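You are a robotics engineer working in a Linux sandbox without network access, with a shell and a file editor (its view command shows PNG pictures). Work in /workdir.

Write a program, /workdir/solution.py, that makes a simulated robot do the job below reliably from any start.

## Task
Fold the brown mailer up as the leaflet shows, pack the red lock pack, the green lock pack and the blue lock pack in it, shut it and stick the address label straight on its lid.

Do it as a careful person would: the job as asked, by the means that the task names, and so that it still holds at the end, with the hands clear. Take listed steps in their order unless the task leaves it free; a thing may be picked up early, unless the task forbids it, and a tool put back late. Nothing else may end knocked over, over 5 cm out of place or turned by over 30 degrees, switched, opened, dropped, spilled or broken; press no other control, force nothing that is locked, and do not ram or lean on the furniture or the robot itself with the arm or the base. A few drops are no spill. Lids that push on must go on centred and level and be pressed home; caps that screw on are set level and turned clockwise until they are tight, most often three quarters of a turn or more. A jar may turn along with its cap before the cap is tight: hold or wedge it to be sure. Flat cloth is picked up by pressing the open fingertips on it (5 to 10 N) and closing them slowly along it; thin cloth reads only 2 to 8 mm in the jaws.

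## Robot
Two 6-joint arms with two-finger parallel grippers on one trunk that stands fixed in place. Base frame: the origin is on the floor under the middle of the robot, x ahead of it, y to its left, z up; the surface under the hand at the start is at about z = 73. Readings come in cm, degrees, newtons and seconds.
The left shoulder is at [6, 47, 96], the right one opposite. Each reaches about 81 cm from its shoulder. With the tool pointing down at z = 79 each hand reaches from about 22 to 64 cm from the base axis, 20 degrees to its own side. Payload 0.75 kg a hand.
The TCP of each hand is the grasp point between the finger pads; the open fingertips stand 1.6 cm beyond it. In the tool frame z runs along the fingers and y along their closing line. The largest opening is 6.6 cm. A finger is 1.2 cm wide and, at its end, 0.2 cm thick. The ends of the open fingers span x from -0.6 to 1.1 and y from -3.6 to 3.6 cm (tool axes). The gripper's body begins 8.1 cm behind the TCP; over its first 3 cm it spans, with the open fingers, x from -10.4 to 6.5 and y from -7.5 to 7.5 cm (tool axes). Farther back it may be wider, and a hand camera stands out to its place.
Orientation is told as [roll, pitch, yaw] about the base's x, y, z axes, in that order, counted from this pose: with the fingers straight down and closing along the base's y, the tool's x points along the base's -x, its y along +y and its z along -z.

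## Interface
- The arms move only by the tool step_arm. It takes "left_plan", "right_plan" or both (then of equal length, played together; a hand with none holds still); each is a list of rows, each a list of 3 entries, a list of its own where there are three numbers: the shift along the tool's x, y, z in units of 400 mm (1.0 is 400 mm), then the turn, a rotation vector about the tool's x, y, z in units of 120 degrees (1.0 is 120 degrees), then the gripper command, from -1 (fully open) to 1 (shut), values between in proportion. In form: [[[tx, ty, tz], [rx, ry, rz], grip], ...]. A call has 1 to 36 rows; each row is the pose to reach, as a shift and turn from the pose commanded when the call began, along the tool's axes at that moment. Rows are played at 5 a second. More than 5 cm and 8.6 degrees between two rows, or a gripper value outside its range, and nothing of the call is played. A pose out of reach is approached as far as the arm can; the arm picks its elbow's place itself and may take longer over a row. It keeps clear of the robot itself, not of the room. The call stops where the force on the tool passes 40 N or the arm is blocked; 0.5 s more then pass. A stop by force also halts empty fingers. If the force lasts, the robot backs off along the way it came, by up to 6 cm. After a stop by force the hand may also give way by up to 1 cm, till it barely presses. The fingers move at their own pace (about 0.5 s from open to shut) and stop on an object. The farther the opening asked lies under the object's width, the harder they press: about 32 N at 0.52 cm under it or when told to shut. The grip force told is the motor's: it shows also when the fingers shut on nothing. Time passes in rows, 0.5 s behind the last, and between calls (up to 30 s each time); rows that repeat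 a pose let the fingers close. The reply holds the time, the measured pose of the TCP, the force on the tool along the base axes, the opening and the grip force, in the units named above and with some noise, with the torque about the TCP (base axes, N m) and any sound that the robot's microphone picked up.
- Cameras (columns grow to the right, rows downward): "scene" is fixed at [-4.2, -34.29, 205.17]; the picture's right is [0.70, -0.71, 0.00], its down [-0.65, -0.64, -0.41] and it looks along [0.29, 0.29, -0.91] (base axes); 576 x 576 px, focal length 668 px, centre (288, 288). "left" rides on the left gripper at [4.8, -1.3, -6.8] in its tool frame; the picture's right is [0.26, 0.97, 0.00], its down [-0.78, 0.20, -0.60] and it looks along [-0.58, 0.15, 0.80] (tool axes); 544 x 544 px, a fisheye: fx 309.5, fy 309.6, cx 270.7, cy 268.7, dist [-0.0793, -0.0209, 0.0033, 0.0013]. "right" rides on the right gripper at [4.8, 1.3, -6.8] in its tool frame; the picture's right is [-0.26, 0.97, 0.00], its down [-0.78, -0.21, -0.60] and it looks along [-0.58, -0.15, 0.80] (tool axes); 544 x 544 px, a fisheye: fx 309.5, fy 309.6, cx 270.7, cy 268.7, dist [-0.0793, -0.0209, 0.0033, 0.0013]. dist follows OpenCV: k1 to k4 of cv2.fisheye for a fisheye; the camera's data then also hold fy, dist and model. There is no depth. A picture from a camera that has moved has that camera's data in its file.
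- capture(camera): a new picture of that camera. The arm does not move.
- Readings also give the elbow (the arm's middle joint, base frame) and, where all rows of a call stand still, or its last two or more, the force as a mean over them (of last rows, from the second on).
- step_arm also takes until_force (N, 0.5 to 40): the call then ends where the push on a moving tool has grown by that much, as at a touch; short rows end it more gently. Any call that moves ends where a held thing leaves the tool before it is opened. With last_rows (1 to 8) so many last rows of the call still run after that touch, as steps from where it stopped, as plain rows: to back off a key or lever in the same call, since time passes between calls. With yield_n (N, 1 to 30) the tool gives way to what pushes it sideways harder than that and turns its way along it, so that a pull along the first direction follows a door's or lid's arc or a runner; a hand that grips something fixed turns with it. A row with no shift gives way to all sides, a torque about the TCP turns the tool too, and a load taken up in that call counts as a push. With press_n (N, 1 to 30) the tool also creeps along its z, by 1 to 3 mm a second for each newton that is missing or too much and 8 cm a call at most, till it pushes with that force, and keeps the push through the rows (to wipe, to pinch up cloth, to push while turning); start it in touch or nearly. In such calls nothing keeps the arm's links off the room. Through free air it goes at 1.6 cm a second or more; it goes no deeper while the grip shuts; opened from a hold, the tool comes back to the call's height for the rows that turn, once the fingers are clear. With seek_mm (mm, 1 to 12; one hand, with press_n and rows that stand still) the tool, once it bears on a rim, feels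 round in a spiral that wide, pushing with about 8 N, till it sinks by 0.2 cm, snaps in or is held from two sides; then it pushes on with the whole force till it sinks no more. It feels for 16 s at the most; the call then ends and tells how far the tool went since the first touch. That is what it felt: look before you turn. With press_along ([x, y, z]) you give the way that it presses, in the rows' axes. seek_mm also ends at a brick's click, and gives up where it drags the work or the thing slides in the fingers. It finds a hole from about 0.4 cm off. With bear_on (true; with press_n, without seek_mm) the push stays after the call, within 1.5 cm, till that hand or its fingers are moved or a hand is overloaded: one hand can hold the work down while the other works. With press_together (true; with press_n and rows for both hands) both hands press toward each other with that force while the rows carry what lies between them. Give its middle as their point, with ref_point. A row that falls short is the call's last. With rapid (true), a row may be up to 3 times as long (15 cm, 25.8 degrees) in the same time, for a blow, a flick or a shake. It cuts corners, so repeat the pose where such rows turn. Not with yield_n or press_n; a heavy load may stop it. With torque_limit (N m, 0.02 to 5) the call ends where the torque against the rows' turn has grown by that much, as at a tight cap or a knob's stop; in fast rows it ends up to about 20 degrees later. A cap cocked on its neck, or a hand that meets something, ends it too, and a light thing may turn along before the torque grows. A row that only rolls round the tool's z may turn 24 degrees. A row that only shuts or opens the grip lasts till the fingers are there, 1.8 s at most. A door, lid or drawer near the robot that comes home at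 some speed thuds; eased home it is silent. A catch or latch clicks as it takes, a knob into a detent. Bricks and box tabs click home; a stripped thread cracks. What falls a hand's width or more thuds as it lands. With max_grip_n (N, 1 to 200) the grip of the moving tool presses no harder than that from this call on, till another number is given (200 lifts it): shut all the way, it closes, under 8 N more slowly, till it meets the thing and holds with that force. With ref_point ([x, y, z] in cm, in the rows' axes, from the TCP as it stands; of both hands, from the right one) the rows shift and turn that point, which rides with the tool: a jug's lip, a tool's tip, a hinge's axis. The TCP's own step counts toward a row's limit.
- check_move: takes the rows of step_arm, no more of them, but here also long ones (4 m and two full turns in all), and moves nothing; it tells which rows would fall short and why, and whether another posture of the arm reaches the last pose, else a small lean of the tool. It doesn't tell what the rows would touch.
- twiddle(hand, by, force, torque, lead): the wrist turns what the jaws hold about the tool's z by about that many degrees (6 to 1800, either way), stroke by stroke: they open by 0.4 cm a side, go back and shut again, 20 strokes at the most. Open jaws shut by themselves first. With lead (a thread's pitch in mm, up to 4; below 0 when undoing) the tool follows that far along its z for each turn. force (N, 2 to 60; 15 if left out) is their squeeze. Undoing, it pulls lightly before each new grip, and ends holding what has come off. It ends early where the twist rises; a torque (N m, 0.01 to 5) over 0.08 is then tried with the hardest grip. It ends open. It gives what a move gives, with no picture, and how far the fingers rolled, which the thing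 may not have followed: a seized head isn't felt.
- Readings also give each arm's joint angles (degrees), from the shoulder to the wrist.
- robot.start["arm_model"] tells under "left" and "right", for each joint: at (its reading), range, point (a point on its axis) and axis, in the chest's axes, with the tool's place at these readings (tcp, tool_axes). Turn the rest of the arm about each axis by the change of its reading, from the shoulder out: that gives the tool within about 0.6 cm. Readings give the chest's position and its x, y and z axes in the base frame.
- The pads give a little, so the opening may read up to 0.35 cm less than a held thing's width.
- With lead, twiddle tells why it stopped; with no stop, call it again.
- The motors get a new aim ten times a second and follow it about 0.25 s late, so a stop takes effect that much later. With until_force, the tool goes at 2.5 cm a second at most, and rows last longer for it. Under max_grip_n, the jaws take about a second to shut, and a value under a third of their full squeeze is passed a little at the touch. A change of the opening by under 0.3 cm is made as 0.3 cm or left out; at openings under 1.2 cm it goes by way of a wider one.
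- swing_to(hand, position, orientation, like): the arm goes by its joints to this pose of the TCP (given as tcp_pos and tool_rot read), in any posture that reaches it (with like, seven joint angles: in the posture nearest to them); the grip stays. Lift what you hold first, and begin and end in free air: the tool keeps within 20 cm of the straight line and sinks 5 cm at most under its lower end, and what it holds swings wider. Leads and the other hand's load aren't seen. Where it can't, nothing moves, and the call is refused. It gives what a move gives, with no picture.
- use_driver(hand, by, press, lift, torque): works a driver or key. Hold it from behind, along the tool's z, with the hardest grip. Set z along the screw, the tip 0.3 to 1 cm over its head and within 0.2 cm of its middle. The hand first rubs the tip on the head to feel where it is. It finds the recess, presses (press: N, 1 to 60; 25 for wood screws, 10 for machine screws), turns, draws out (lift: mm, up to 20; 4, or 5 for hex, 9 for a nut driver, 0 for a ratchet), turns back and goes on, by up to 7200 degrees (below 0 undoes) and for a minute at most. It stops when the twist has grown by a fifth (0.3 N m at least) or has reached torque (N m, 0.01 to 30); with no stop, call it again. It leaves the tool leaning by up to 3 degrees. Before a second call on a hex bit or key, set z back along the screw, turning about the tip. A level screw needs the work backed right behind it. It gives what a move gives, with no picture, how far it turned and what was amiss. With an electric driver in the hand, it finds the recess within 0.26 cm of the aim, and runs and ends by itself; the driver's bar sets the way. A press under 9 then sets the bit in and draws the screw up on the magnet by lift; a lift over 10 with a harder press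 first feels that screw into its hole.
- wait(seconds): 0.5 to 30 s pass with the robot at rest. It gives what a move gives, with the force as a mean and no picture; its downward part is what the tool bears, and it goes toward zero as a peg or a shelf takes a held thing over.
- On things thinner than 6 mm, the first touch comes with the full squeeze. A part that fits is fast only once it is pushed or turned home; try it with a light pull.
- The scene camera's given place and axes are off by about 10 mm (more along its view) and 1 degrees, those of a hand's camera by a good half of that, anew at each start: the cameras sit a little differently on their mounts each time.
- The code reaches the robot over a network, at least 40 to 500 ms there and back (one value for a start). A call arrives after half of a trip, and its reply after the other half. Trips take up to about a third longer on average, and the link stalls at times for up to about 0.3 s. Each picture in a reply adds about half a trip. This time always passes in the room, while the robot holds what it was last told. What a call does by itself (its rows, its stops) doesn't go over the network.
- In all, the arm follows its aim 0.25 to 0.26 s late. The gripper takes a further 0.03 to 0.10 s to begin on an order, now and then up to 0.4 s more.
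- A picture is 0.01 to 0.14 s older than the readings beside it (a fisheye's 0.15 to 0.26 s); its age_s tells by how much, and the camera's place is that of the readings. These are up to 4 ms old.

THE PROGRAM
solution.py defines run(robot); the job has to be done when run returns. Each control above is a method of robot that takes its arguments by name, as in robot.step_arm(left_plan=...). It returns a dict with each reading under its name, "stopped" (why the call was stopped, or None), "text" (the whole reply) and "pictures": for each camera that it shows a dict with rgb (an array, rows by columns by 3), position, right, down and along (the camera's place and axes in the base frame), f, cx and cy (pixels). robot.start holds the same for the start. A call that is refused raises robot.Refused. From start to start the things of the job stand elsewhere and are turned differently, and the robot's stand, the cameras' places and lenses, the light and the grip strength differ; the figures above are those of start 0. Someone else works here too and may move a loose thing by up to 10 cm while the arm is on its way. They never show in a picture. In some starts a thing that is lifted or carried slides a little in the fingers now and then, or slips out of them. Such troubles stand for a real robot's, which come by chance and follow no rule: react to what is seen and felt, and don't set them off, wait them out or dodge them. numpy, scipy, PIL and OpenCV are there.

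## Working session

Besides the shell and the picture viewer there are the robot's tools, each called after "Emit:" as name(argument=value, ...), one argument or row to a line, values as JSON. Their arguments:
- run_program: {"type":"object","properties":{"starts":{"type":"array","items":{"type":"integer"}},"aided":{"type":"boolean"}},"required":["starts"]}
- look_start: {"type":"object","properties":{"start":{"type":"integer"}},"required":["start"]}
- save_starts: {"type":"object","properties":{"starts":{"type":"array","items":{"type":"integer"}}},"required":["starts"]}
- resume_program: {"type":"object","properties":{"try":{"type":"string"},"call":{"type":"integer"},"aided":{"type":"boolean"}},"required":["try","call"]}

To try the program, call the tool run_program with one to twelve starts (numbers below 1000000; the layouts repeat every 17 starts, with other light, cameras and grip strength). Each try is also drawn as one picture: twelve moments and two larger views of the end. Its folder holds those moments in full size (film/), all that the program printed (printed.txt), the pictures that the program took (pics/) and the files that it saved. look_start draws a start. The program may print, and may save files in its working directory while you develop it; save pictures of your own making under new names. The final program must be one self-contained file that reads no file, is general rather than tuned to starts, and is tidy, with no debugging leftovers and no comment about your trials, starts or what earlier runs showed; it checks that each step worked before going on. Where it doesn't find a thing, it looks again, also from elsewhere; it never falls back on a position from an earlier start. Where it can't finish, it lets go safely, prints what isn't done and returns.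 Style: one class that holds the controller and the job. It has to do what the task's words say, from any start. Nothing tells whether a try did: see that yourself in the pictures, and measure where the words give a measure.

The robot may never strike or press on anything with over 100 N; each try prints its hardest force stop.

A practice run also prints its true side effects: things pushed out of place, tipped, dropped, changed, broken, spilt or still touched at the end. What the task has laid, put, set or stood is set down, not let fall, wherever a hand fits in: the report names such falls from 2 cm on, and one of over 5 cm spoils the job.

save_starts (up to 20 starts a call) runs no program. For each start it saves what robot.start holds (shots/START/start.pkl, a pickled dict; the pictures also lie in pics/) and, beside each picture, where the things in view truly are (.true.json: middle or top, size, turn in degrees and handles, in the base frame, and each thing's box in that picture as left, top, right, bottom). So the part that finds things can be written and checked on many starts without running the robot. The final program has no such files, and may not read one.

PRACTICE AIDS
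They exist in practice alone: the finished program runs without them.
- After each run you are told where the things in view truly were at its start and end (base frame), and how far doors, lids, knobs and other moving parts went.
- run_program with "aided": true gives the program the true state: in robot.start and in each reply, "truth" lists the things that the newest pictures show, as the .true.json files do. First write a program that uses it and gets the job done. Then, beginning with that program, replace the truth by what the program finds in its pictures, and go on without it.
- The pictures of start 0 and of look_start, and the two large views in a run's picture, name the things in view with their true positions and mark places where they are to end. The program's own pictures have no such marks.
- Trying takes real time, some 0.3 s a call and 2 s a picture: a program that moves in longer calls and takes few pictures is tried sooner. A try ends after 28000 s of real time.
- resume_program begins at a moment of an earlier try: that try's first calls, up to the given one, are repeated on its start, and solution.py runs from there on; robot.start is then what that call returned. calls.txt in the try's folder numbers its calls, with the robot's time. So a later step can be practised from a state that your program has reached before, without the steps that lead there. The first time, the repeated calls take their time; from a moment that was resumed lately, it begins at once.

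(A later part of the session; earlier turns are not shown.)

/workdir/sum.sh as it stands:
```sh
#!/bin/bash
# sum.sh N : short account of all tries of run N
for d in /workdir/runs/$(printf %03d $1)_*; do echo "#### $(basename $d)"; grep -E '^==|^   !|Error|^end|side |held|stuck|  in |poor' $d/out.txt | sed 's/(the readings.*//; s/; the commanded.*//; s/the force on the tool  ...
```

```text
truly, at the end (base frame, cm): address label middle [39.6, -1.8, 79.4], turned -91.0 degrees; brown mailer right wall top middle [39.3, -8.2, 79.5], turned to 83.3 degrees (shut 90.0, open 0.0); brown mailer left wall top middle [39.5, 9.9, 79.5], turned to 80.8 degrees (shut 90.0, open 0.0); brown mailer right outer wall middle [39.3, -8.5, 76.3], turned to 89.6 degrees (shut 90.0, open 0.0); brown mailer right inner wall middle [39.3, -7.8, 76.4], turned to 96.0 degrees (shut 90.0, open 0.0); brown mailer right lid wing middle [39.4, -6.8, 76.9], turned to 103.1 degrees (shut 90.0, open 0.0); brown mailer left outer wall middle [39.5, 10.2, 76.3], turned to 89.6 degrees (shut 90.0, open 0.0); brown mailer left lid wing middle [39.6, 8.9, 76.9], turned to 94.1 degrees (shut 90.0, open 0.0); brown mailer left inner wall middle [39.5, 9.5, 76.5], turned to 98.5 degrees (shut 90.0, open 0.0); brown mailer lid middle [39.5, 0.9, 79.2], turned to 91.5 degrees (shut 90.0, open 0.0); label feeder middle [47.1, -34.0, 76.7], turned -68.0 degrees; brown mailer back wall middle [45.3, 0.8, 76.3], turned to 90.8 degrees (shut 90.0, open 0.0); brown mailer front wall middle [33.5, 0.9, 76.3], turned to 89.6 degrees (shut 90.0, open 0.0); mailer leaflet middle [69.6, -4.5, 86.9], turned -93.0 degrees; yellow buckle middle [41.9, -50.6, 74.0], turned -7.0 degrees; red twin lock middle [47.7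, -50.6, 74.7], turned -52.0 degrees
truly, parts that move: brown mailer left inner wall turns from 90 (shut) to 0 (open) degrees: 0 at the start, -0.1 to 109.6 on the way, 98.5 at the end; brown mailer left wall top turns from 90 (shut) to 0 (open) degrees: 0 at the start, -0.6 to 98.4 on the way, 80.8 at the end; brown mailer left back ear turns from 90 (shut) to 0 (open) degrees: 0 at the start, -78.8 to 145 on the way, 89.5 at the end; brown mailer left outer wall turns from 90 (shut) to 0 (open) degrees: -0 at the start, -0.1 to 90.4 on the way, 89.6 at the end; brown mailer left lid wing turns from 90 (shut) to 0 (open) degrees: 0 at the start, 0 to 172 on the way, 94.1 at the end; brown mailer left front ear turns from 90 (shut) to 0 (open) degrees: -0 at the start, -31.6 to 146.5 on the way, 89.5 at the end; brown mailer front wall turns from 90 (shut) to 0 (open) degrees: 0 at the start, 0 to 147.8 on the way, 89.6 at the end; brown mailer right outer wall turns from 90 (shut) to 0 (open) degrees: -0 at the start, -0.4 to 90.4 on the way, 89.6 at the end

start 43: the program ran to its end; ended at 829 s after 359 calls; force stops 12, the hardest at 53 N; side effects: none; picture: runs/097_start43/film.png
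truly, at the start (base frame, cm): brown mailer middle [30.3, 0.8, 73.2], turned -68.0 degrees; red lock pack middle [32.4, 25.9, 74.0], turned 6.0 degrees; brown mailer inside top [30.6, 1.0, 73.3], turned -68.0 degrees; green lock pack middle [50.2, 15.8, 74.3], turned -3.0 degrees; blue lock pack middle [57.0, 16.5, 74.2], turned 172.0 degrees; address label middle [33.4, -36.6, 80.5], turned -97.0 degrees; brown mailer right outer wall middle [35.0, -10.7, 73.2], turned to -0.0 degrees (shut 90.0, open 0.0); brown mailer right wall top middle [36.3, -13.9, 73.2], turned to -0.0 degrees (shut 90.0, open 0.0); brown mailer left back ear middle [34.1, 15.0, 73.2], turned to 0.0 degrees (shut 90.0, open 0.0); brown mailer left lid wing middle [42.9, 17.4, 73.1], turned to 0.0 degrees (shut 90.0, open 0.0); brown mailer right inner wall middle [37.6, -17.1, 73.2], turned to -0.0 degrees (shut 90.0, open 0.0); brown mailer right front ear middle [26.4, -13.3, 73.2], turned to -0.0 degrees (shut 90.0, open 0.0); brown mailer right back ear middle [42.9, -6.5, 73.2], turned to -0.0 degrees (shut 90.0, open 0.0); brown mailer front wall middle [21.9, -2.6, 73.1], turned to 0.0 degrees (shut 90.0, open 0.0); brown mailer left outer wall middle [25.5, 12.4, 73.2], turned to 0.0 degrees (shut 90.0, open 0.0); brown mailer left wall top middle [24.2, 15.6, 73.2], turned to -0.0 degrees (shut 90.0, open 0.0)
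truly, at the end (base frame, cm): brown mailer middle [39.5, 3.4, 73.1], turned -89.0 degrees; red lock pack middle [56.1, 18.9, 74.0], turned 90.0 degrees; brown mailer inside top [39.9, 3.5, 73.3], turned -89.0 degrees; green lock pack middle [56.1, 26.2, 76.0], turned 89.0 degrees; blue lock pack middle [56.1, 25.9, 74.0], turned -91.0 degrees; address label middle [33.4, -36.6, 80.5], turned -97.0 degrees; brown mailer left lid wing middle [49.4, 14.1, 84.4], turned to 15.6 degrees (shut 90.0, open 0.0); brown mailer left inner wall middle [39.2, 14.8, 80.9], turned to 63.3 degrees (shut 90.0, open 0.0); brown mailer left wall top middle [39.2, 16.9, 78.4], turned to 20.3 degrees (shut 90.0, open 0.0); brown mailer right lid wing middle [50.5, -6.8, 84.0], turned to 0.0 degrees (shut 90.0, open 0.0); brown mailer left back ear middle [43.3, 13.1, 76.7], turned to 77.0 degrees (shut 90.0, open 0.0); brown mailer left outer wall middle [39.2, 14.8, 75.6], turned to 50.7 degrees (shut 90.0, open 0.0); brown mailer right inner wall middle [40.0, -15.8, 74.2], turned to 19.4 degrees (shut 90.0, open 0.0); brown mailer left front ear middle [36.0, 12.5, 76.1], turned to 87.5 degrees (shut 90.0, open 0.0); brown mailer lid middle [50.2, 3.7, 83.9], turned to -23.0 degrees (shut 90.0, open 0.0); brown mailer right back ear middle [47.1, -7.9, 75.9], turned to -16.6 degrees (shut 90.0, open 0.0)
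truly, parts that move: brown mailer right outer wall turns from 90 (shut) to 0 (open) degrees: -0 at the start, -1.2 to 2.4 on the way, 0 at the end; brown mailer right wall top turns from 90 (shut) to 0 (open) degrees: -0 at the start, -4.8 to 2.6 on the way, 0.6 at the end; brown mailer left back ear turns from 90 (shut) to 0 (open) degrees: 0 at the start, -37.3 to 140.3 on the way, 77 at the end; brown mailer left lid wing turns from 90 (shut) to 0 (open) degrees: 0 at the start, 0 to 40.9 on the way, 15.6 at the end; brown mailer right inner wall turns from 90 (shut) to 0 (open) degrees: -0 at the start, -0.1 to 44.6 on the way, 19.4 at the end; brown mailer right front ear turns from 90 (shut) to 0 (open) degrees: -0 at the start, -51.5 to 2 on the way, -21.5 at the end; brown mailer right back ear turns from 90 (shut) to 0 (open) degrees: -0 at the start, -37.3 to 0.2 on the way, -16.6 at the end; brown mailer front wall turns from 90 (shut) to 0 (open) degrees: 0 at the start, 0 to 152.9 on the way, 90.9 at the end

start 44: the program ran to its end; ended at 852 s after 382 calls; force stops 0; side effects: none; picture: runs/097_start44/film.png
truly, at the start (base frame, cm): brown mailer middle [30.3, -12.0, 73.1], turned -80.0 degrees; red lock pack middle [28.2, 17.7, 74.0], turned -17.0 degrees; brown mailer inside top [30.7, -11.9, 73.3], turned -80.0 degrees; green lock pack middle [41.7, 15.7, 74.0], turned 69.0 degrees; blue lock pack middle [63.7, 17.7, 74.0], turned 58.0 degrees; address label middle [40.3, -37.2, 80.5], turned -121.0 degrees; brown mailer right back ear middle [41.1, -21.8, 73.1], turned to 0.0 degrees (shut 90.0, open 0.0); brown mailer left back ear middle [37.0, 1.0, 73.1], turned to 0.0 degrees (shut 90.0, open 0.0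); brown mailer left lid wing middle [46.1, 1.6, 73.1], turned to 0.0 degrees (shut 90.0, open 0.0); brown mailer right outer wall middle [32.5, -24.3, 73.1], turned to -0.0 degrees (shut 90.0, open 0.0); brown mailer right wall top middle [33.1, -27.7, 73.1], turned to 0.0 degrees (shut 90.0, open 0.0); brown mailer left inner wall middle [26.8, 7.1, 73.1], turned to 0.0 degrees (shut 90.0, open 0.0); brown mailer right lid wing middle [49.9, -19.2, 73.1], turned to 0.0 degrees (shut 90.0, open 0.0); label feeder middle [43.6, -39.1, 76.7], turned -121.0 degrees; brown mailer right inner wall middle [33.7, -31.1, 73.1], turned to 0.0 degrees (shut 90.0, open 0.0); brown mailer left wall top middle [27.4, 3.7, 73.1], turned to 0.0 degrees (shut 90.0, open 0.0)
truly, at the end (base frame, cm): brown mailer middle [32.0, -5.5, 73.1], turned -97.0 degrees; red lock pack middle [57.4, 9.1, 74.0], turned 89.0 degrees; brown mailer inside top [32.4, -5.6, 73.3], turned -97.0 degrees; green lock pack middle [57.1, 9.1, 76.0], turned -90.0 degrees; blue lock pack middle [64.9, 17.2, 74.0], turned 57.0 degrees; address label middle [40.3, -37.2, 80.5], turned -121.0 degrees; brown mailer right lid wing middle [39.8, -17.1, 84.4], turned to -0.3 degrees (shut 90.0, open 0.0); brown mailer right wall top middle [31.0, -14.5, 79.5], turned to 81.4 degrees (shut 90.0, open 0.0); brown mailer tuck flap middle [45.5, -7.2, 91.6], turned to 0.2 degrees (shut 90.0, open 0.0); brown mailer lid middle [41.0, -6.6, 84.3], turned to -31.1 degrees (shut 90.0, open 0.0); brown mailer left lid wing middle [41.9, 3.8, 84.6], turned to 11.2 degrees (shut 90.0, open 0.0); brown mailer right back ear middle [34.3, -14.9, 76.2], turned to 89.5 degrees (shut 90.0, open 0.0); brown mailer right outer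 wall middle [30.9, -14.8, 76.3], turned to 89.6 degrees (shut 90.0, open 0.0); brown mailer right inner wall middle [31.0, -14.1, 76.5], turned to 97.9 degrees (shut 90.0, open 0.0); brown mailer left wall top middle [33.1, 3.4, 79.5], turned to 82.5 degrees (shut 90.0, open 0.0); brown mailer left outer wall middle [33.2, 3.7, 76.3], turned to 89.6 degrees (shut 90.0, open 0.0)
truly, parts that move: brown mailer right back ear turns from 90 (shut) to 0 (open) degrees: 0 at the start, -52.9 to 147.8 on the way, 89.5 at the end; brown mailer left back ear turns from 90 (shut) to 0 (open) degrees: 0 at the start, -78.8 to 147.6 on the way, 89.5 at the end; brown mailer left lid wing turns from 90 (shut) to 0 (open) degrees: 0 at the start, 0 to 42.7 on the way, 11.2 at the end; brown mailer right outer wall turns from 90 (shut) to 0 (open) degrees: -0 at the start, -0.8 to 90.4 on the way, 89.6 at the end; brown mailer right wall top turns from 90 (shut) to 0 (open) degrees: 0 at the start, -0.8 to 97.9 on the way, 81.4 at the end; brown mailer left inner wall turns from 90 (shut) to 0 (open) degrees: 0 at the start, -0.1 to 109.8 on the way, 96.8 at the end; brown mailer right lid wing turns from 90 (shut) to 0 (open) degrees: 0 at the start, -0.3 to 0.2 on the way, -0.3 at the end; brown mailer right inner wall turns from 90 (shut) to 0 (open) degrees: 0 at the start, -0.2 to 110.6 on the way, 97.9 at the end

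start 45: the program ran to its end; ended at 820 s after 320 calls; force stops 13, the hardest at 56 N; side effects: none; picture: runs/097_start45/film.png
truly, at the start (base frame, cm): brown mailer middle [26.7, 9.0, 73.2], turned -104.0 degrees; red lock pack middle [53.2, 19.1, 74.2], turned 119.0 degrees; brown mailer inside top [27.1, 8.9, 73.3], turned -104.0 degrees; green lock pack middle [26.2, 32.0, 74.2], turned 172.0 degrees; blue lock pack middle [58.5, 31.7, 74.0], turned -86.0 degrees; address label middle [35.4, -33.2, 80.5], turned -85.0 degrees; brown mailer right back ear middle [32.6, -4.4, 73.2], turned to -0.0 degrees (shut 90.0, open 0.0); brown mailer left inner wall middle [31.4, 27.9, 73.1], turned to 0.0 degrees (shut 90.0, open 0.0); brown mailer right lid wing middle [41.6, -5.5, 73.1], turned to 0.0 degrees (shut 90.0, open 0.0); brown mailer left back ear middle [38.2, 18.1, 73.2], turned to -0.0 degrees (shut 90.0, open 0.0); brown mailer back wall middle [35.5, 6.8, 73.2], turned to -0.0 degrees (shut 90.0, open 0.0); brown mailer left wall top middle [30.6, 24.5, 73.1], turned to -0.0 degrees (shut 90.0, open 0.0); brown mailer right outer wall middle [23.7, -3.1, 73.1], turned to -0.0 degrees (shut 90.0, open 0.0); brown mailer lid middle [44.1, 4.7, 73.1], turned to 0.0 degrees (shut 90.0, open 0.0); brown mailer right wall top middle [22.8, -6.5, 73.1], turned to 0.0 degrees (shut 90.0, open 0.0); brown mailer left lid wing middle [46.7, 14.9, 73.1], turned to -0.0 degrees (shut 90.0, open 0.0)
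truly, at the end (base frame, cm): brown mailer middle [38.8, 3.7, 73.1], turned -91.0 degrees; red lock pack middle [55.6, 25.0, 74.0], turned 90.0 degrees; brown mailer inside top [39.2, 3.7, 73.3], turned -91.0 degrees; green lock pack middle [55.4, 18.0, 74.0], turned 89.0 degrees; blue lock pack middle [58.5, 31.8, 74.0], turned -86.0 degrees; address label middle [35.4, -33.2, 80.5], turned -85.0 degrees; brown mailer left lid wing middle [48.7, 14.1, 84.5], turned to 14.0 degrees (shut 90.0, open 0.0); brown mailer left inner wall middle [38.9, 15.1, 80.9], turned to 60.1 degrees (shut 90.0, open 0.0); brown mailer left wall top middle [38.9, 17.2, 78.4], turned to 23.5 degrees (shut 90.0, open 0.0); brown mailer right lid wing middle [48.9, -6.9, 84.2], turned to 0.0 degrees (shut 90.0, open 0.0); brown mailer left back ear middle [42.8, 13.1, 76.6], turned to 79.7 degrees (shut 90.0, open 0.0); brown mailer left outer wall middle [38.9, 15.1, 75.6], turned to 50.4 degrees (shut 90.0, open 0.0); brown mailer left front ear middle [35.7, 12.9, 76.1], turned to 87.8 degrees (shut 90.0, open 0.0); brown mailer right inner wall middle [38.5, -15.5, 74.1], turned to 17.9 degrees (shut 90.0, open 0.0); brown mailer lid middle [49.0, 3.6, 84.1], turned to -22.9 degrees (shut 90.0, open 0.0); brown mailer tuck flap middle [53.7, 3.5, 91.3], turned to 0.2 degrees (shut 90.0, open 0.0)
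truly, parts that move: brown mailer right back ear turns from 90 (shut) to 0 (open) degrees: -0 at the start, -34.2 to 0.2 on the way, -14.2 at the end; brown mailer left inner wall turns from 90 (shut) to 0 (open) degrees: 0 at the start, 0 to 106.5 on the way, 60.1 at the end; brown mailer right lid wing turns from 90 (shut) to 0 (open) degrees: 0 at the start, 0 to 0.1 on the way, 0 at the end; brown mailer left back ear turns from 90 (shut) to 0 (open) degrees: -0 at the start, -34.2 to 142.2 on the way, 79.7 at the end; brown mailer back wall turns from 90 (shut) to 0 (open) degrees: -0 at the start, -0.7 to 100.3 on the way, 79.6 at the end; brown mailer left wall top turns from 90 (shut) to 0 (open) degrees: -0 at the start, -0.5 to 60.4 on the way, 23.5 at the end; brown mailer right outer wall turns from 90 (shut) to 0 (open) degrees: -0 at the start, -0.1 to 2.4 on the way, 0 at the end; brown mailer lid turns from 90 (shut) to 0 (open) degrees: 0 at the start, -46.6 to 6.7 on the way, -22.9 at the end

start 47: the program ran to its end; ended at 800 s after 357 calls; force stops 10, the hardest at 40 N; side effects: none; picture: runs/097_start47/film.png
truly, at the start (base frame, cm): brown mailer middle [23.9, -6.0, 73.1], turned -82.0 degrees; red lock pack middle [21.3, 22.8, 74.0], turned 13.0 degrees; brown mailer inside top [24.2, -5.9, 73.3], turned -82.0 degrees; green lock pack middle [31.2, 22.1, 74.0], turned -74.0 degrees; blue lock pack middle [40.6, 22.2, 74.0], turned -93.0 degrees; address label middle [49.8, -33.9, 80.5], turned -124.0 degrees; brown mailer right back ear middle [34.4, -16.2, 73.1], turned to 0.0 degrees (shut 90.0, open 0.0); brown mailer back wall middle [32.8, -4.6, 73.1], turned to -0.0 degrees (shut 90.0, open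 0.0); brown mailer right outer wall middle [25.7, -18.3, 73.1], turned to -0.0 degrees (shut 90.0, open 0.0); brown mailer right lid wing middle [43.2, -13.7, 73.1], turned to 0.0 degrees (shut 90.0, open 0.0); brown mailer lid middle [41.6, -3.3, 73.1], turned to -0.0 degrees (shut 90.0, open 0.0); brown mailer right wall top middle [26.2, -21.8, 73.1], turned to 0.0 degrees (shut 90.0, open 0.0); brown mailer right inner wall middle [26.7, -25.2, 73.1], turned to 0.0 degrees (shut 90.0, open 0.0); brown mailer left back ear middle [31.0, 6.8, 73.1], turned to 0.0 degrees (shut 90.0, open 0.0); brown mailer left inner wall middle [21.0, 13.2, 73.1], turned to 0.0 degrees (shut 90.0, open 0.0); brown mailer left wall top middle [21.5, 9.8, 73.1], turned to 0.0 degrees (shut 90.0, open 0.0)
truly, at the end (base frame, cm): brown mailer middle [39.6, 4.6, 73.1], turned -89.0 degrees; red lock pack middle [57.0, 14.9, 74.0], turned -89.0 degrees; brown mailer inside top [40.0, 4.6, 73.3], turned -89.0 degrees; green lock pack middle [58.5, 22.5, 74.0], turned 115.0 degrees; blue lock pack middle [56.2, 22.9, 76.0], turned -90.0 degrees; address label middle [49.8, -33.9, 80.5], turned -124.0 degrees; brown mailer left lid wing middle [50.3, 15.3, 84.1], turned to 17.1 degrees (shut 90.0, open 0.0); brown mailer right lid wing middle [51.2, -5.7, 83.7], turned to 0.1 degrees (shut 90.0, open 0.0); brown mailer left inner wall middle [39.3, 22.5, 76.8], turned to 16.6 degrees (shut 90.0, open 0.0); brown mailer left back ear middle [43.8, 14.2, 76.8], turned to 78.3 degrees (shut 90.0, open 0.0); brown mailer left front ear middle [36.2, 14.0, 76.1], turned to 79.6 degrees (shut 90.0, open 0.0); brown mailer left wall top middle [39.4, 20.5, 74.0], turned to 34.2 degrees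 (shut 90.0, open 0.0); brown mailer right inner wall middle [40.0, -14.7, 74.0], turned to 14.5 degrees (shut 90.0, open 0.0); brown mailer lid middle [51.0, 4.8, 83.6], turned to -23.2 degrees (shut 90.0, open 0.0); brown mailer left outer wall middle [39.4, 17.1, 73.5], turned to 5.7 degrees (shut 90.0, open 0.0); brown mailer tuck flap middle [56.4, 4.9, 90.2], turned to 0.2 degrees (shut 90.0, open 0.0)
truly, parts that move: brown mailer right back ear turns from 90 (shut) to 0 (open) degrees: 0 at the start, -32.7 to 0 on the way, -13.9 at the end; brown mailer back wall turns from 90 (shut) to 0 (open) degrees: -0 at the start, -0 to 100.9 on the way, 73.5 at the end; brown mailer right outer wall turns from 90 (shut) to 0 (open) degrees: -0 at the start, -0.1 to 2.4 on the way, 0.3 at the end; brown mailer right lid wing turns from 90 (shut) to 0 (open) degrees: 0 at the start, 0 to 0.1 on the way, 0.1 at the end; brown mailer lid turns from 90 (shut) to 0 (open) degrees: -0 at the start, -46.3 to 6.3 on the way, -23.2 at the end; brown mailer right wall top turns from 90 (shut) to 0 (open) degrees: 0 at the start, -0.6 to 2.9 on the way, 0.6 at the end; brown mailer right inner wall turns from 90 (shut) to 0 (open) degrees: 0 at the start, 0 to 43.2 on the way, 14.5 at the end; brown mailer left back ear turns from 90 (shut) to 0 (open) degrees: 0 at the start, -32.7 to 144.9 on the way, 78.3 at the end

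start 48: the program ran to its end; ended at 1025 s after 488 calls; force stops 3, the hardest at 40 N; side effects: none; picture: runs/097_start48/film.png
truly, at the start (base frame, cm): brown mailer middle [25.6, -6.1, 73.1], turned -99.0 degrees; red lock pack middle [46.1, 10.2, 74.0], turned -59.0 degrees; brown mailer inside top [26.0, -6.2, 73.3], turned -99.0 degrees; green lock pack middle [41.0, 20.6, 74.0], turned 20.0 degrees; blue lock pack middle [57.6, 19.9, 74.0], turned 50.0 degrees; address label middle [30.1, -41.3, 80.5], turned -86.0 degrees; brown mailer left inner wall middle [28.7, 13.0, 73.1], turned to 0.0 degrees (shut 90.0, open 0.0); brown mailer left wall top middle [28.1, 9.6, 73.1], turned to 0.0 degrees (shut 90.0, open 0.0); brown mailer left outer wall middle [27.6, 6.2, 73.1], turned to -0.0 degrees (shut 90.0, open 0.0); brown mailer left back ear middle [36.2, 3.9, 73.1], turned to 0.0 degrees (shut 90.0, open 0.0); brown mailer back wall middle [34.6, -7.6, 73.1], turned to -0.0 degrees (shut 90.0, open 0.0); brown mailer right back ear middle [32.6, -19.0, 73.1], turned to 0.0 degrees (shut 90.0, open 0.0); brown mailer right outer wall middle [23.6, -18.5, 73.1], turned to -0.0 degrees (shut 90.0, open 0.0); brown mailer right lid wing middle [41.7, -19.4, 73.1], turned to 0.0 degrees (shut 90.0, open 0.0); brown mailer lid middle [43.3, -9.0, 73.1], turned to -0.0 degrees (shut 90.0, open 0.0); brown mailer right wall top middle [23.1, -21.9, 73.1], turned to 0.0 degrees (shut 90.0, open 0.0)
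truly, at the end (base frame, cm): address label middle [39.6, -2.3, 79.5], turned -89.0 degrees; brown mailer right wall top middle [39.7, -8.7, 79.5], turned to 82.3 degrees (shut 90.0, open 0.0); brown mailer left wall top middle [39.5, 9.3, 79.5], turned to 79.5 degrees (shut 90.0, open 0.0); brown mailer right outer wall middle [39.7, -9.0, 76.3], turned to 89.6 degrees (shut 90.0, open 0.0); brown mailer right inner wall middle [39.7, -8.3, 76.4], turned to 97.0 degrees (shut 90.0, open 0.0); brown mailer right lid wing middle [39.8, -7.4, 76.9], turned to 103.0 degrees (shut 90.0, open 0.0); brown mailer left outer wall middle [39.5, 9.7, 76.3], turned to 89.7 degrees (shut 90.0, open 0.0); brown mailer left lid wing middle [39.6, 8.5, 76.9], turned to 89.8 degrees (shut 90.0, open 0.0); brown mailer left inner wall middle [39.5, 9.0, 76.5], turned to 99.7 degrees (shut 90.0, open 0.0); brown mailer lid middle [39.7, 0.3, 79.2], turned to 91.5 degrees (shut 90.0, open 0.0); brown mailer back wall middle [45.5, 0.4, 76.3], turned to 90.8 degrees (shut 90.0, open 0.0); brown mailer front wall middle [33.7, 0.2, 76.3], turned to 89.6 degrees (shut 90.0, open 0.0); label feeder middle [33.9, -41.0, 76.7], turned -85.0 degrees; mailer leaflet middle [69.4, -8.7, 86.9], turned -88.0 degrees; yellow buckle middle [41.9, -55.6, 74.0], turned -7.0 degrees; red twin lock middle [47.7, -55.6, 74.7], turned -52.0 degrees
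truly, parts that move: brown mailer left inner wall turns from 90 (shut) to 0 (open) degrees: 0 at the start, 0 to 110.8 on the way, 99.7 at the end; brown mailer left wall top turns from 90 (shut) to 0 (open) degrees: 0 at the start, -3.7 to 92.3 on the way, 79.5 at the end; brown mailer left outer wall turns from 90 (shut) to 0 (open) degrees: -0 at the start, -0.7 to 90.4 on the way, 89.7 at the end; brown mailer left back ear turns from 90 (shut) to 0 (open) degrees: 0 at the start, -73.2 to 142.5 on the way, 89.5 at the end; brown mailer back wall turns from 90 (shut) to 0 (open) degrees: -0 at the start, -0.1 to 96.1 on the way, 90.8 at the end; brown mailer right back ear turns from 90 (shut) to 0 (open) degrees: 0 at the start, -41.1 to 140.4 on the way, 89.5 at the end; brown mailer right outer wall turns from 90 (shut) to 0 (open) degrees: -0 at the start, -2.7 to 90.4 on the way, 89.6 at the end; brown mailer right lid wing turns from 90 (shut) to 0 (open) degrees: 0 at the start, 0 to 172 on the way, 103 at the end

start 49: the program ran to its end; ended at 952 s after 426 calls; force stops 11, the hardest at 52 N; side effects: none; picture: runs/097_start49/film.png
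truly, at the start (base frame, cm): brown mailer middle [31.3, -6.9, 73.1], turned -68.0 degrees; red lock pack middle [26.6, 17.4, 74.2], turned 4.0 degrees; brown mailer inside top [31.7, -6.7, 73.3], turned -68.0 degrees; green lock pack middle [45.6, 18.6, 74.0], turned 179.0 degrees; blue lock pack middle [56.3, 17.9, 74.0], turned 160.0 degrees; address label middle [40.1, -35.3, 80.5], turned -99.0 degrees; brown mailer right outer wall middle [35.9, -18.5, 73.1], turned to 0.0 degrees (shut 90.0, open 0.0); brown mailer right back ear middle [43.9, -14.4, 73.1], turned to 0.0 degrees (shut 90.0, open 0.0); brown mailer right wall top middle [37.2, -21.7, 73.1], turned to 0.0 degrees (shut 90.0, open 0.0); brown mailer right inner wall middle [38.5, -24.9, 73.1], turned to 0.0 degrees (shut 90.0, open 0.0); brown mailer back wall middle [39.7, -3.5, 73.1], turned to 0.0 degrees (shut 90.0, open 0.0); brown mailer right front ear middle [27.3, -21.0, 73.2], turned to -0.0 degrees (shut 90.0, open 0.0); brown mailer right lid wing middle [51.9, -10.0, 73.1], turned to 0.0 degrees (shut 90.0, open 0.0); brown mailer front wall middle [22.9, -10.2, 73.2], turned to -0.0 degrees (shut 90.0, open 0.0); label feeder middle [43.9, -35.9, 76.7], turned -99.0 degrees; brown mailer lid middle [48.0, -0.3, 73.1], turned to -0.0 degrees (shut 90.0, open 0.0)
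truly, at the end (base frame, cm): brown mailer middle [40.3, 1.3, 73.1], turned -93.0 degrees; red lock pack middle [56.0, 11.4, 74.0], turned -90.0 degrees; brown mailer inside top [40.7, 1.3, 73.3], turned -93.0 degrees; green lock pack middle [55.8, 18.9, 76.0], turned 89.0 degrees; blue lock pack middle [55.3, 18.8, 74.0], turned 89.0 degrees; address label middle [40.1, -35.3, 80.5], turned -99.0 degrees; brown mailer left lid wing middle [50.5, 11.2, 84.5], turned to 11.1 degrees (shut 90.0, open 0.0); brown mailer right lid wing middle [49.6, -9.8, 84.3], turned to 0.1 degrees (shut 90.0, open 0.0); brown mailer left inner wall middle [41.0, 12.0, 80.2], turned to 72.7 degrees (shut 90.0, open 0.0); brown mailer left wall top middle [41.1, 14.6, 78.4], turned to 27.5 degrees (shut 90.0, open 0.0); brown mailer left back ear middle [44.6, 10.5, 76.5], turned to 80.5 degrees (shut 90.0, open 0.0); brown mailer left outer wall middle [41.0, 12.6, 75.6], turned to 51.2 degrees (shut 90.0, open 0.0); brown mailer left front ear middle [37.7, 10.6, 76.1], turned to 87.8 degrees (shut 90.0, open 0.0); brown mailer right inner wall middle [39.1, -17.9, 74.2], turned to 18.5 degrees (shut 90.0, open 0.0); brown mailer right back ear middle [46.6, -10.6, 76.0], turned to -15.6 degrees (shut 90.0, open 0.0); brown mailer tuck flap middle [54.7, 0.4, 91.4], turned to 0.1 degrees (shut 90.0, open 0.0)
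truly, parts that move: brown mailer right outer wall turns from 90 (shut) to 0 (open) degrees: 0 at the start, -1.3 to 2.4 on the way, 0.2 at the end; brown mailer right back ear turns from 90 (shut) to 0 (open) degrees: 0 at the start, -36.1 to 0.2 on the way, -15.6 at the end; brown mailer right wall top turns from 90 (shut) to 0 (open) degrees: 0 at the start, -4.7 to 2.7 on the way, 0.5 at the end; brown mailer right inner wall turns from 90 (shut) to 0 (open) degrees: 0 at the start, 0 to 43.4 on the way, 18.5 at the end; brown mailer back wall turns from 90 (shut) to 0 (open) degrees: 0 at the start, 0 to 100.9 on the way, 81.6 at the end; brown mailer right front ear turns from 90 (shut) to 0 (open) degrees: -0 at the start, -62.8 to 2 on the way, -27.6 at the end; brown mailer right lid wing turns from 90 (shut) to 0 (open) degrees: 0 at the start, 0 to 0.2 on the way, 0.1 at the end; brown mailer front wall turns from 90 (shut) to 0 (open) degrees: -0 at the start, -0 to 156.2 on the way, 91.2 at the end
```

```bash
cd /workdir && ./sum.sh 97 2>&1 | head -200
```

```text
#### 097_start34
survey@20 t=29.6 12:58
   !84 [146.9] stopped in row 3 (left hand):  at 40 N 
FailedError the green pack was not found
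end @107 t=176.8
#### 097_start35
survey@20 clear_table@69 raise_lid@96 fold_front@143 t=351.4 13:06
   !160 [399.3] stopped in row 5 (left hand):  at 40 N 
   !162 [403.0] stopped in row 7 (left hand):  at 40 N 
   !164 [406.5] stopped in row 6 (left hand):  at 40 N 
   !166 [410.0] stopped in row 7 (left hand):  at 40 N 
   !168 [413.7] stopped in row 7 (left hand):  at 40 N 
   !191 [483.4] stopped in row 4 (left hand):  at 40 N 
   !193 [487.3] stopped in row 7 (left hand):  at 40 N 
   !195 [491.1] stopped in row 7 (left hand):  at 40 N 
   !197 [494.4] stopped in row 6 (left hand):  at 41 N 
   !199 [497.9] stopped in row 7 (left hand):  at 41 N 
fold_back@210 t=531.9 13:11
   !212 [539.1] stopped in row 11 (right hand):  at 40 N 
open_sides@270 fold_left_ears@289 t=730.3 13:16
   !302 [768.0] stopped in row 8 (left hand):  at 47 N 
   side left clicks 0 [0.32 0.7  0.62]
   !323 [814.2] stopped in row 8 (left hand):  at 44 N 
   side left clicks 0 [0.4  0.69 0.75]
   side left clicks 0 [0.45 0.7  0.75]
   side left clicks 0 [0.45 0.71 0.73]
FailedError the left side could not be rolled in
end @371 t=918.9
#### 097_start37
survey@20 clear_table@72 raise_lid@111 fold_front@146 t=326.2 13:06
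   !162 [367.4] stopped in row 22 (left hand):  at 40 N 
   !164 [371.7] stopped in row 12 (left hand):  at 40 N 
   !166 [374.9] stopped in row 7 (left hand):  at 40 N 
   !168 [377.7] stopped in row 6 (left hand):  at 40 N 
   !170 [380.5] stopped in row 6 (left hand):  at 40 N 
   !172 [383.3] stopped in row 7 (left hand):  at 40 N 
   !194 [445.2] stopped in row 4 (left hand):  at 40 N 
   !196 [448.4] stopped in row 7 (left hand):  at 40 N 
   !198 [451.6] stopped in row 6 (left hand):  at 40 N 
   !200 [454.4] stopped in row 6 (left hand):  at 40 N 
   !202 [457.4] stopped in row 6 (left hand):  at 40 N 
fold_back@213 open_sides@253 fold_left_ears@272 t=619.9 13:14
   !287 [656.9] stopped in row 8 (left hand): the held thing left the tool
   side left clicks 0 [0.48 0.7  0.61]
   !323 [719.1] stopped in row 6 (left hand):  at 52 N 
   side left clicks 0 [0.47 0.76 0.75]
   !340 [755.4] stopped in row 6 (left hand):  at 52 N 
   side left clicks 0 [0.48 0.74 0.72]
   !357 [791.2] stopped in row 6 (left hand):  at 52 N 
   side left clicks 0 [0.45 0.73 0.72]
FailedError the left side could not be rolled in
end @373 t=810.3
#### 097_start40
survey@22 clear_table@68 raise_lid@93 t=173.6 13:03
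   !95 [180.2] stopped in row 10 (right hand):  at 40 N 
fold_front@138 t=291.4 13:05
   !156 [336.0] stopped in row 4 (left hand):  at 40 N 
   !158 [338.9] stopped in row 5 (left hand):  at 40 N 
   !160 [341.9] stopped in row 6 (left hand):  at 40 N 
   !162 [344.7] stopped in row 5 (left hand):  at 40 N 
   !164 [347.8] stopped in row 6 (left hand):  at 40 N 
   !186 [409.1] stopped in row 3 (left hand):  at 42 N 
   !188 [412.3] stopped in row 7 (left hand):  at 41 N 
   !190 [415.5] stopped in row 7 (left hand):  at 40 N 
   !192 [418.4] stopped in row 6 (left hand):  at 40 N 
   !194 [421.2] stopped in row 6 (left hand):  at 43 N 
   !216 [478.3] stopped in row 3 (left hand):  at 40 N 
   !218 [481.6] stopped in row 7 (left hand):  at 43 N 
   !220 [484.8] stopped in row 7 (left hand):  at 40 N 
   !222 [487.6] stopped in row 6 (left hand):  at 41 N 
   !224 [490.7] stopped in row 6 (left hand):  at 40 N 
   !228 [507.6] stopped in row 4 (left hand):  at 40 N 
fold_back@236 open_sides@269 fold_left_ears@288 t=637.0 13:15
   side left clicks 0 [0.37 0.73 0.62]
   side left clicks 0 [0.42 0.74 0.75]
   side left clicks 0 [0.44 0.75 0.76]
   !354 [781.9] stopped in row 6 (left hand):  at 49 N 
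   side left clicks 0 [0.45 0.72 0.72]
FailedError the left side could not be rolled in
end @370 t=800.5
#### 097_start41
survey@22 clear_table@83 raise_lid@108 fold_front@145 t=350.4 13:06
   !162 [398.2] stopped in row 22 (left hand):  at 40 N 
   !164 [402.3] stopped in row 9 (left hand):  at 40 N 
   !166 [406.3] stopped in row 9 (left hand):  at 40 N 
   !168 [410.4] stopped in row 10 (left hand):  at 40 N 
   !170 [413.8] stopped in row 6 (left hand):  at 40 N 
   !172 [417.1] stopped in row 6 (left hand):  at 40 N 
   !195 [485.3] stopped in row 4 (left hand):  at 41 N 
   !197 [488.8] stopped in row 6 (left hand):  at 40 N 
   !199 [492.4] stopped in row 7 (left hand):  at 40 N 
   !201 [495.8] stopped in row 6 (left hand):  at 40 N 
   !203 [499.2] stopped in row 6 (left hand):  at 40 N 
fold_back@214 open_sides@243 fold_left_ears@262 t=656.3 13:14
   !288 [717.3] stopped in row 7 (left hand):  at 40 N 
   side left clicks 0 [0.52 0.74 0.59]
   side left clicks 0 [0.54 0.75 0.78]
   !360 [867.5] stopped in row 6 (left hand):  at 40 N 
   side left clicks 0 [0.52 0.76 0.8 ]
   side left clicks 0 [0.5  0.74 0.78]
FailedError the left side could not be rolled in
end @410 t=959.6
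#### 097_start42
survey@20 clear_table@59 t=117.5 13:01
   !66 [138.0] stopped in row 2 (left hand):  at 40 N 
raise_lid@83 fold_front@165 t=451.1 13:08
   !184 [503.8] stopped in row 5 (left hand):  at 40 N 
fold_back@199 open_sides@230 fold_left_ears@249 t=675.4 13:14
   !267 [724.3] heard: click, click
   side left clicks 2 [0.88 0.69 0.66]
fold_left_side@275 fold_right_ears@293 t=786.0 13:17
   !308 [823.6] heard: click, click
   side right clicks 2 [0.88 0.79 0.56]
fold_right_side@318 t=842.7 13:19
  in (([ 0.88, -2.37,  0.3 ]), (0.06435320267462559))
  in (([0.89, 2.98, 0.3 ]), (178.98714529951607))
  in (([0.7 , 0.47, 2.3 ]), (-0.08536264865241142))
pack@371 crease_lid@407 shut@442 t=1104.6 13:27
   held (([0.25, 0.03, 0.3 ]), ([-0.05, -1.19, -0.03]))
   stuck [ 0.25 -2.42  6.87] -0.9619959184707234
stick_label@493 t=1207.4 13:30
end @496 t=1207.4
#### 097_start43
survey@20 clear_table@82 raise_lid@106 fold_front@141 t=325.8 13:06
   !158 [370.9] stopped in row 4 (left hand):  at 40 N 
   !160 [374.4] stopped in row 7 (left hand):  at 40 N 
   !162 [377.8] stopped in row 6 (left hand):  at 40 N 
   !164 [380.8] stopped in row 6 (left hand):  at 40 N 
   !166 [384.1] stopped in row 7 (left hand):  at 40 N 
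   !188 [444.4] stopped in row 4 (left hand):  at 42 N 
   !190 [447.9] stopped in row 7 (left hand):  at 40 N 
   !192 [451.3] stopped in row 7 (left hand):  at 40 N 
   !194 [454.6] stopped in row 7 (left hand):  at 40 N 
   !196 [457.8] stopped in row 6 (left hand):  at 40 N 
fold_back@207 open_sides@258 t=609.4 13:13
   !263 [624.8] left hand out of reach, row 18 (row 18: the arm would meet the robot's body; short by 1.9 cm and 0.0 degrees)
fold_left_ears@278 t=656.6 13:14
   side left clicks 0 [0.41 0.78 0.64]
   !308 [730.0] stopped in row 6 (left hand):  at 52 N 
   side left clicks 0 [0.45 0.77 0.83]
   !327 [769.3] stopped in row 5 (left hand):  at 53 N 
   side left clicks 0 [0.44 0.79 0.84]
   side left clicks 0 [0.45 0.79 0.83]
FailedError the left side could not be rolled in
end @359 t=828.1
#### 097_start44
survey@20 clear_table@62 raise_lid@97 fold_front@178 fold_back@209 t=504.1 13:11
   !232 [558.2] stopped in row 9 (right hand): the held thing left the tool
   !245 [581.4] stopped in row 9 (right hand): the held thing left the tool
open_sides@264 fold_left_ears@283 t=664.8 13:15
   !301 [706.8] heard: click, click
   side left clicks 2 [0.87 0.64 0.64]
fold_left_side@309 fold_right_ears@327 t=757.2 13:18
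   !341 [787.3] heard: click, click
   side right clicks 2 [0.87 0.75 0.57]
fold_right_side@351 t=802.9 13:19
FailedError the red pack was not found
end @382 t=851.9
#### 097_start45
survey@20 clear_table@59 raise_lid@86 fold_front@122 t=307.7 13:06
   !139 [357.2] stopped in row 4 (left hand):  at 40 N 
   !141 [361.1] stopped in row 7 (left hand):  at 40 N 
   !143 [365.0] stopped in row 7 (left hand):  at 40 N 
   !145 [368.7] stopped in row 7 (left hand):  at 40 N 
   !147 [372.5] stopped in row 7 (left hand):  at 40 N 
   !168 [441.2] stopped in row 4 (left hand):  at 40 N 
   !170 [445.0] stopped in row 6 (left hand):  at 40 N 
   !172 [448.9] stopped in row 7 (left hand):  at 40 N 
   !174 [452.5] stopped in row 6 (left hand):  at 40 N 
   !176 [456.2] stopped in row 7 (left hand):  at 40 N 
fold_back@187 open_sides@218 t=570.6 13:13
   !223 [587.5] left hand out of reach, row 19 (row 19: the arm would meet the robot's body; short by 1.2 cm and 0.0 degrees)
fold_left_ears@238 t=624.3 13:14
   side left clicks 0 [0.43 0.75 0.62]
   !268 [706.5] stopped in row 6 (left hand):  at 50 N 
   side left clicks 0 [0.42 0.8  0.8 ]
   !287 [751.3] stopped in row 6 (left hand):  at 48 N 
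   side left clicks 0 [0.44 0.8  0.83]
   !304 [793.8] stopped in row 6 (left hand):  at 56 N 
   side left clicks 0 [0.5  0.81 0.85]
FailedError the left side could not be rolled in
end @320 t=818.1
#### 097_start47
survey@20 clear_table@76 raise_lid@102 fold_front@137 t=295.9 13:05
   !154 [338.9] stopped in row 5 (left hand):  at 40 N 
   !156 [342.2] stopped in row 7 (left hand):  at 40 N 
   !158 [345.5] stopped in row 7 (left hand):  at 40 N 
   !160 [348.4] stopped in row 7 (left hand):  at 40 N 
   !162 [351.5] stopped in row 7 (left hand):  at 40 N 
   !185 [414.2] stopped in row 4 (left hand):  at 40 N 
   !187 [417.5] stopped in row 7 (left hand):  at 40 N 
   !189 [420.7] stopped in row 7 (left hand):  at 40 N 
   !191 [423.6] stopped in row 6 (left hand):  at 40 N 
   !193 [426.6] stopped in row 7 (left hand):  at 40 N 
fold_back@204 open_sides@244 fold_left_ears@263 t=593.9 13:13
   side left clicks 0 [0.45 0.67 0.71]
   side left clicks 0 [0.47 0.65 0.72]
   side left clicks 0 [0.45 0.66 0.74]
   side left clicks 0 [0.45 0.65 0.74]
FailedError the left side could not be rolled in
```

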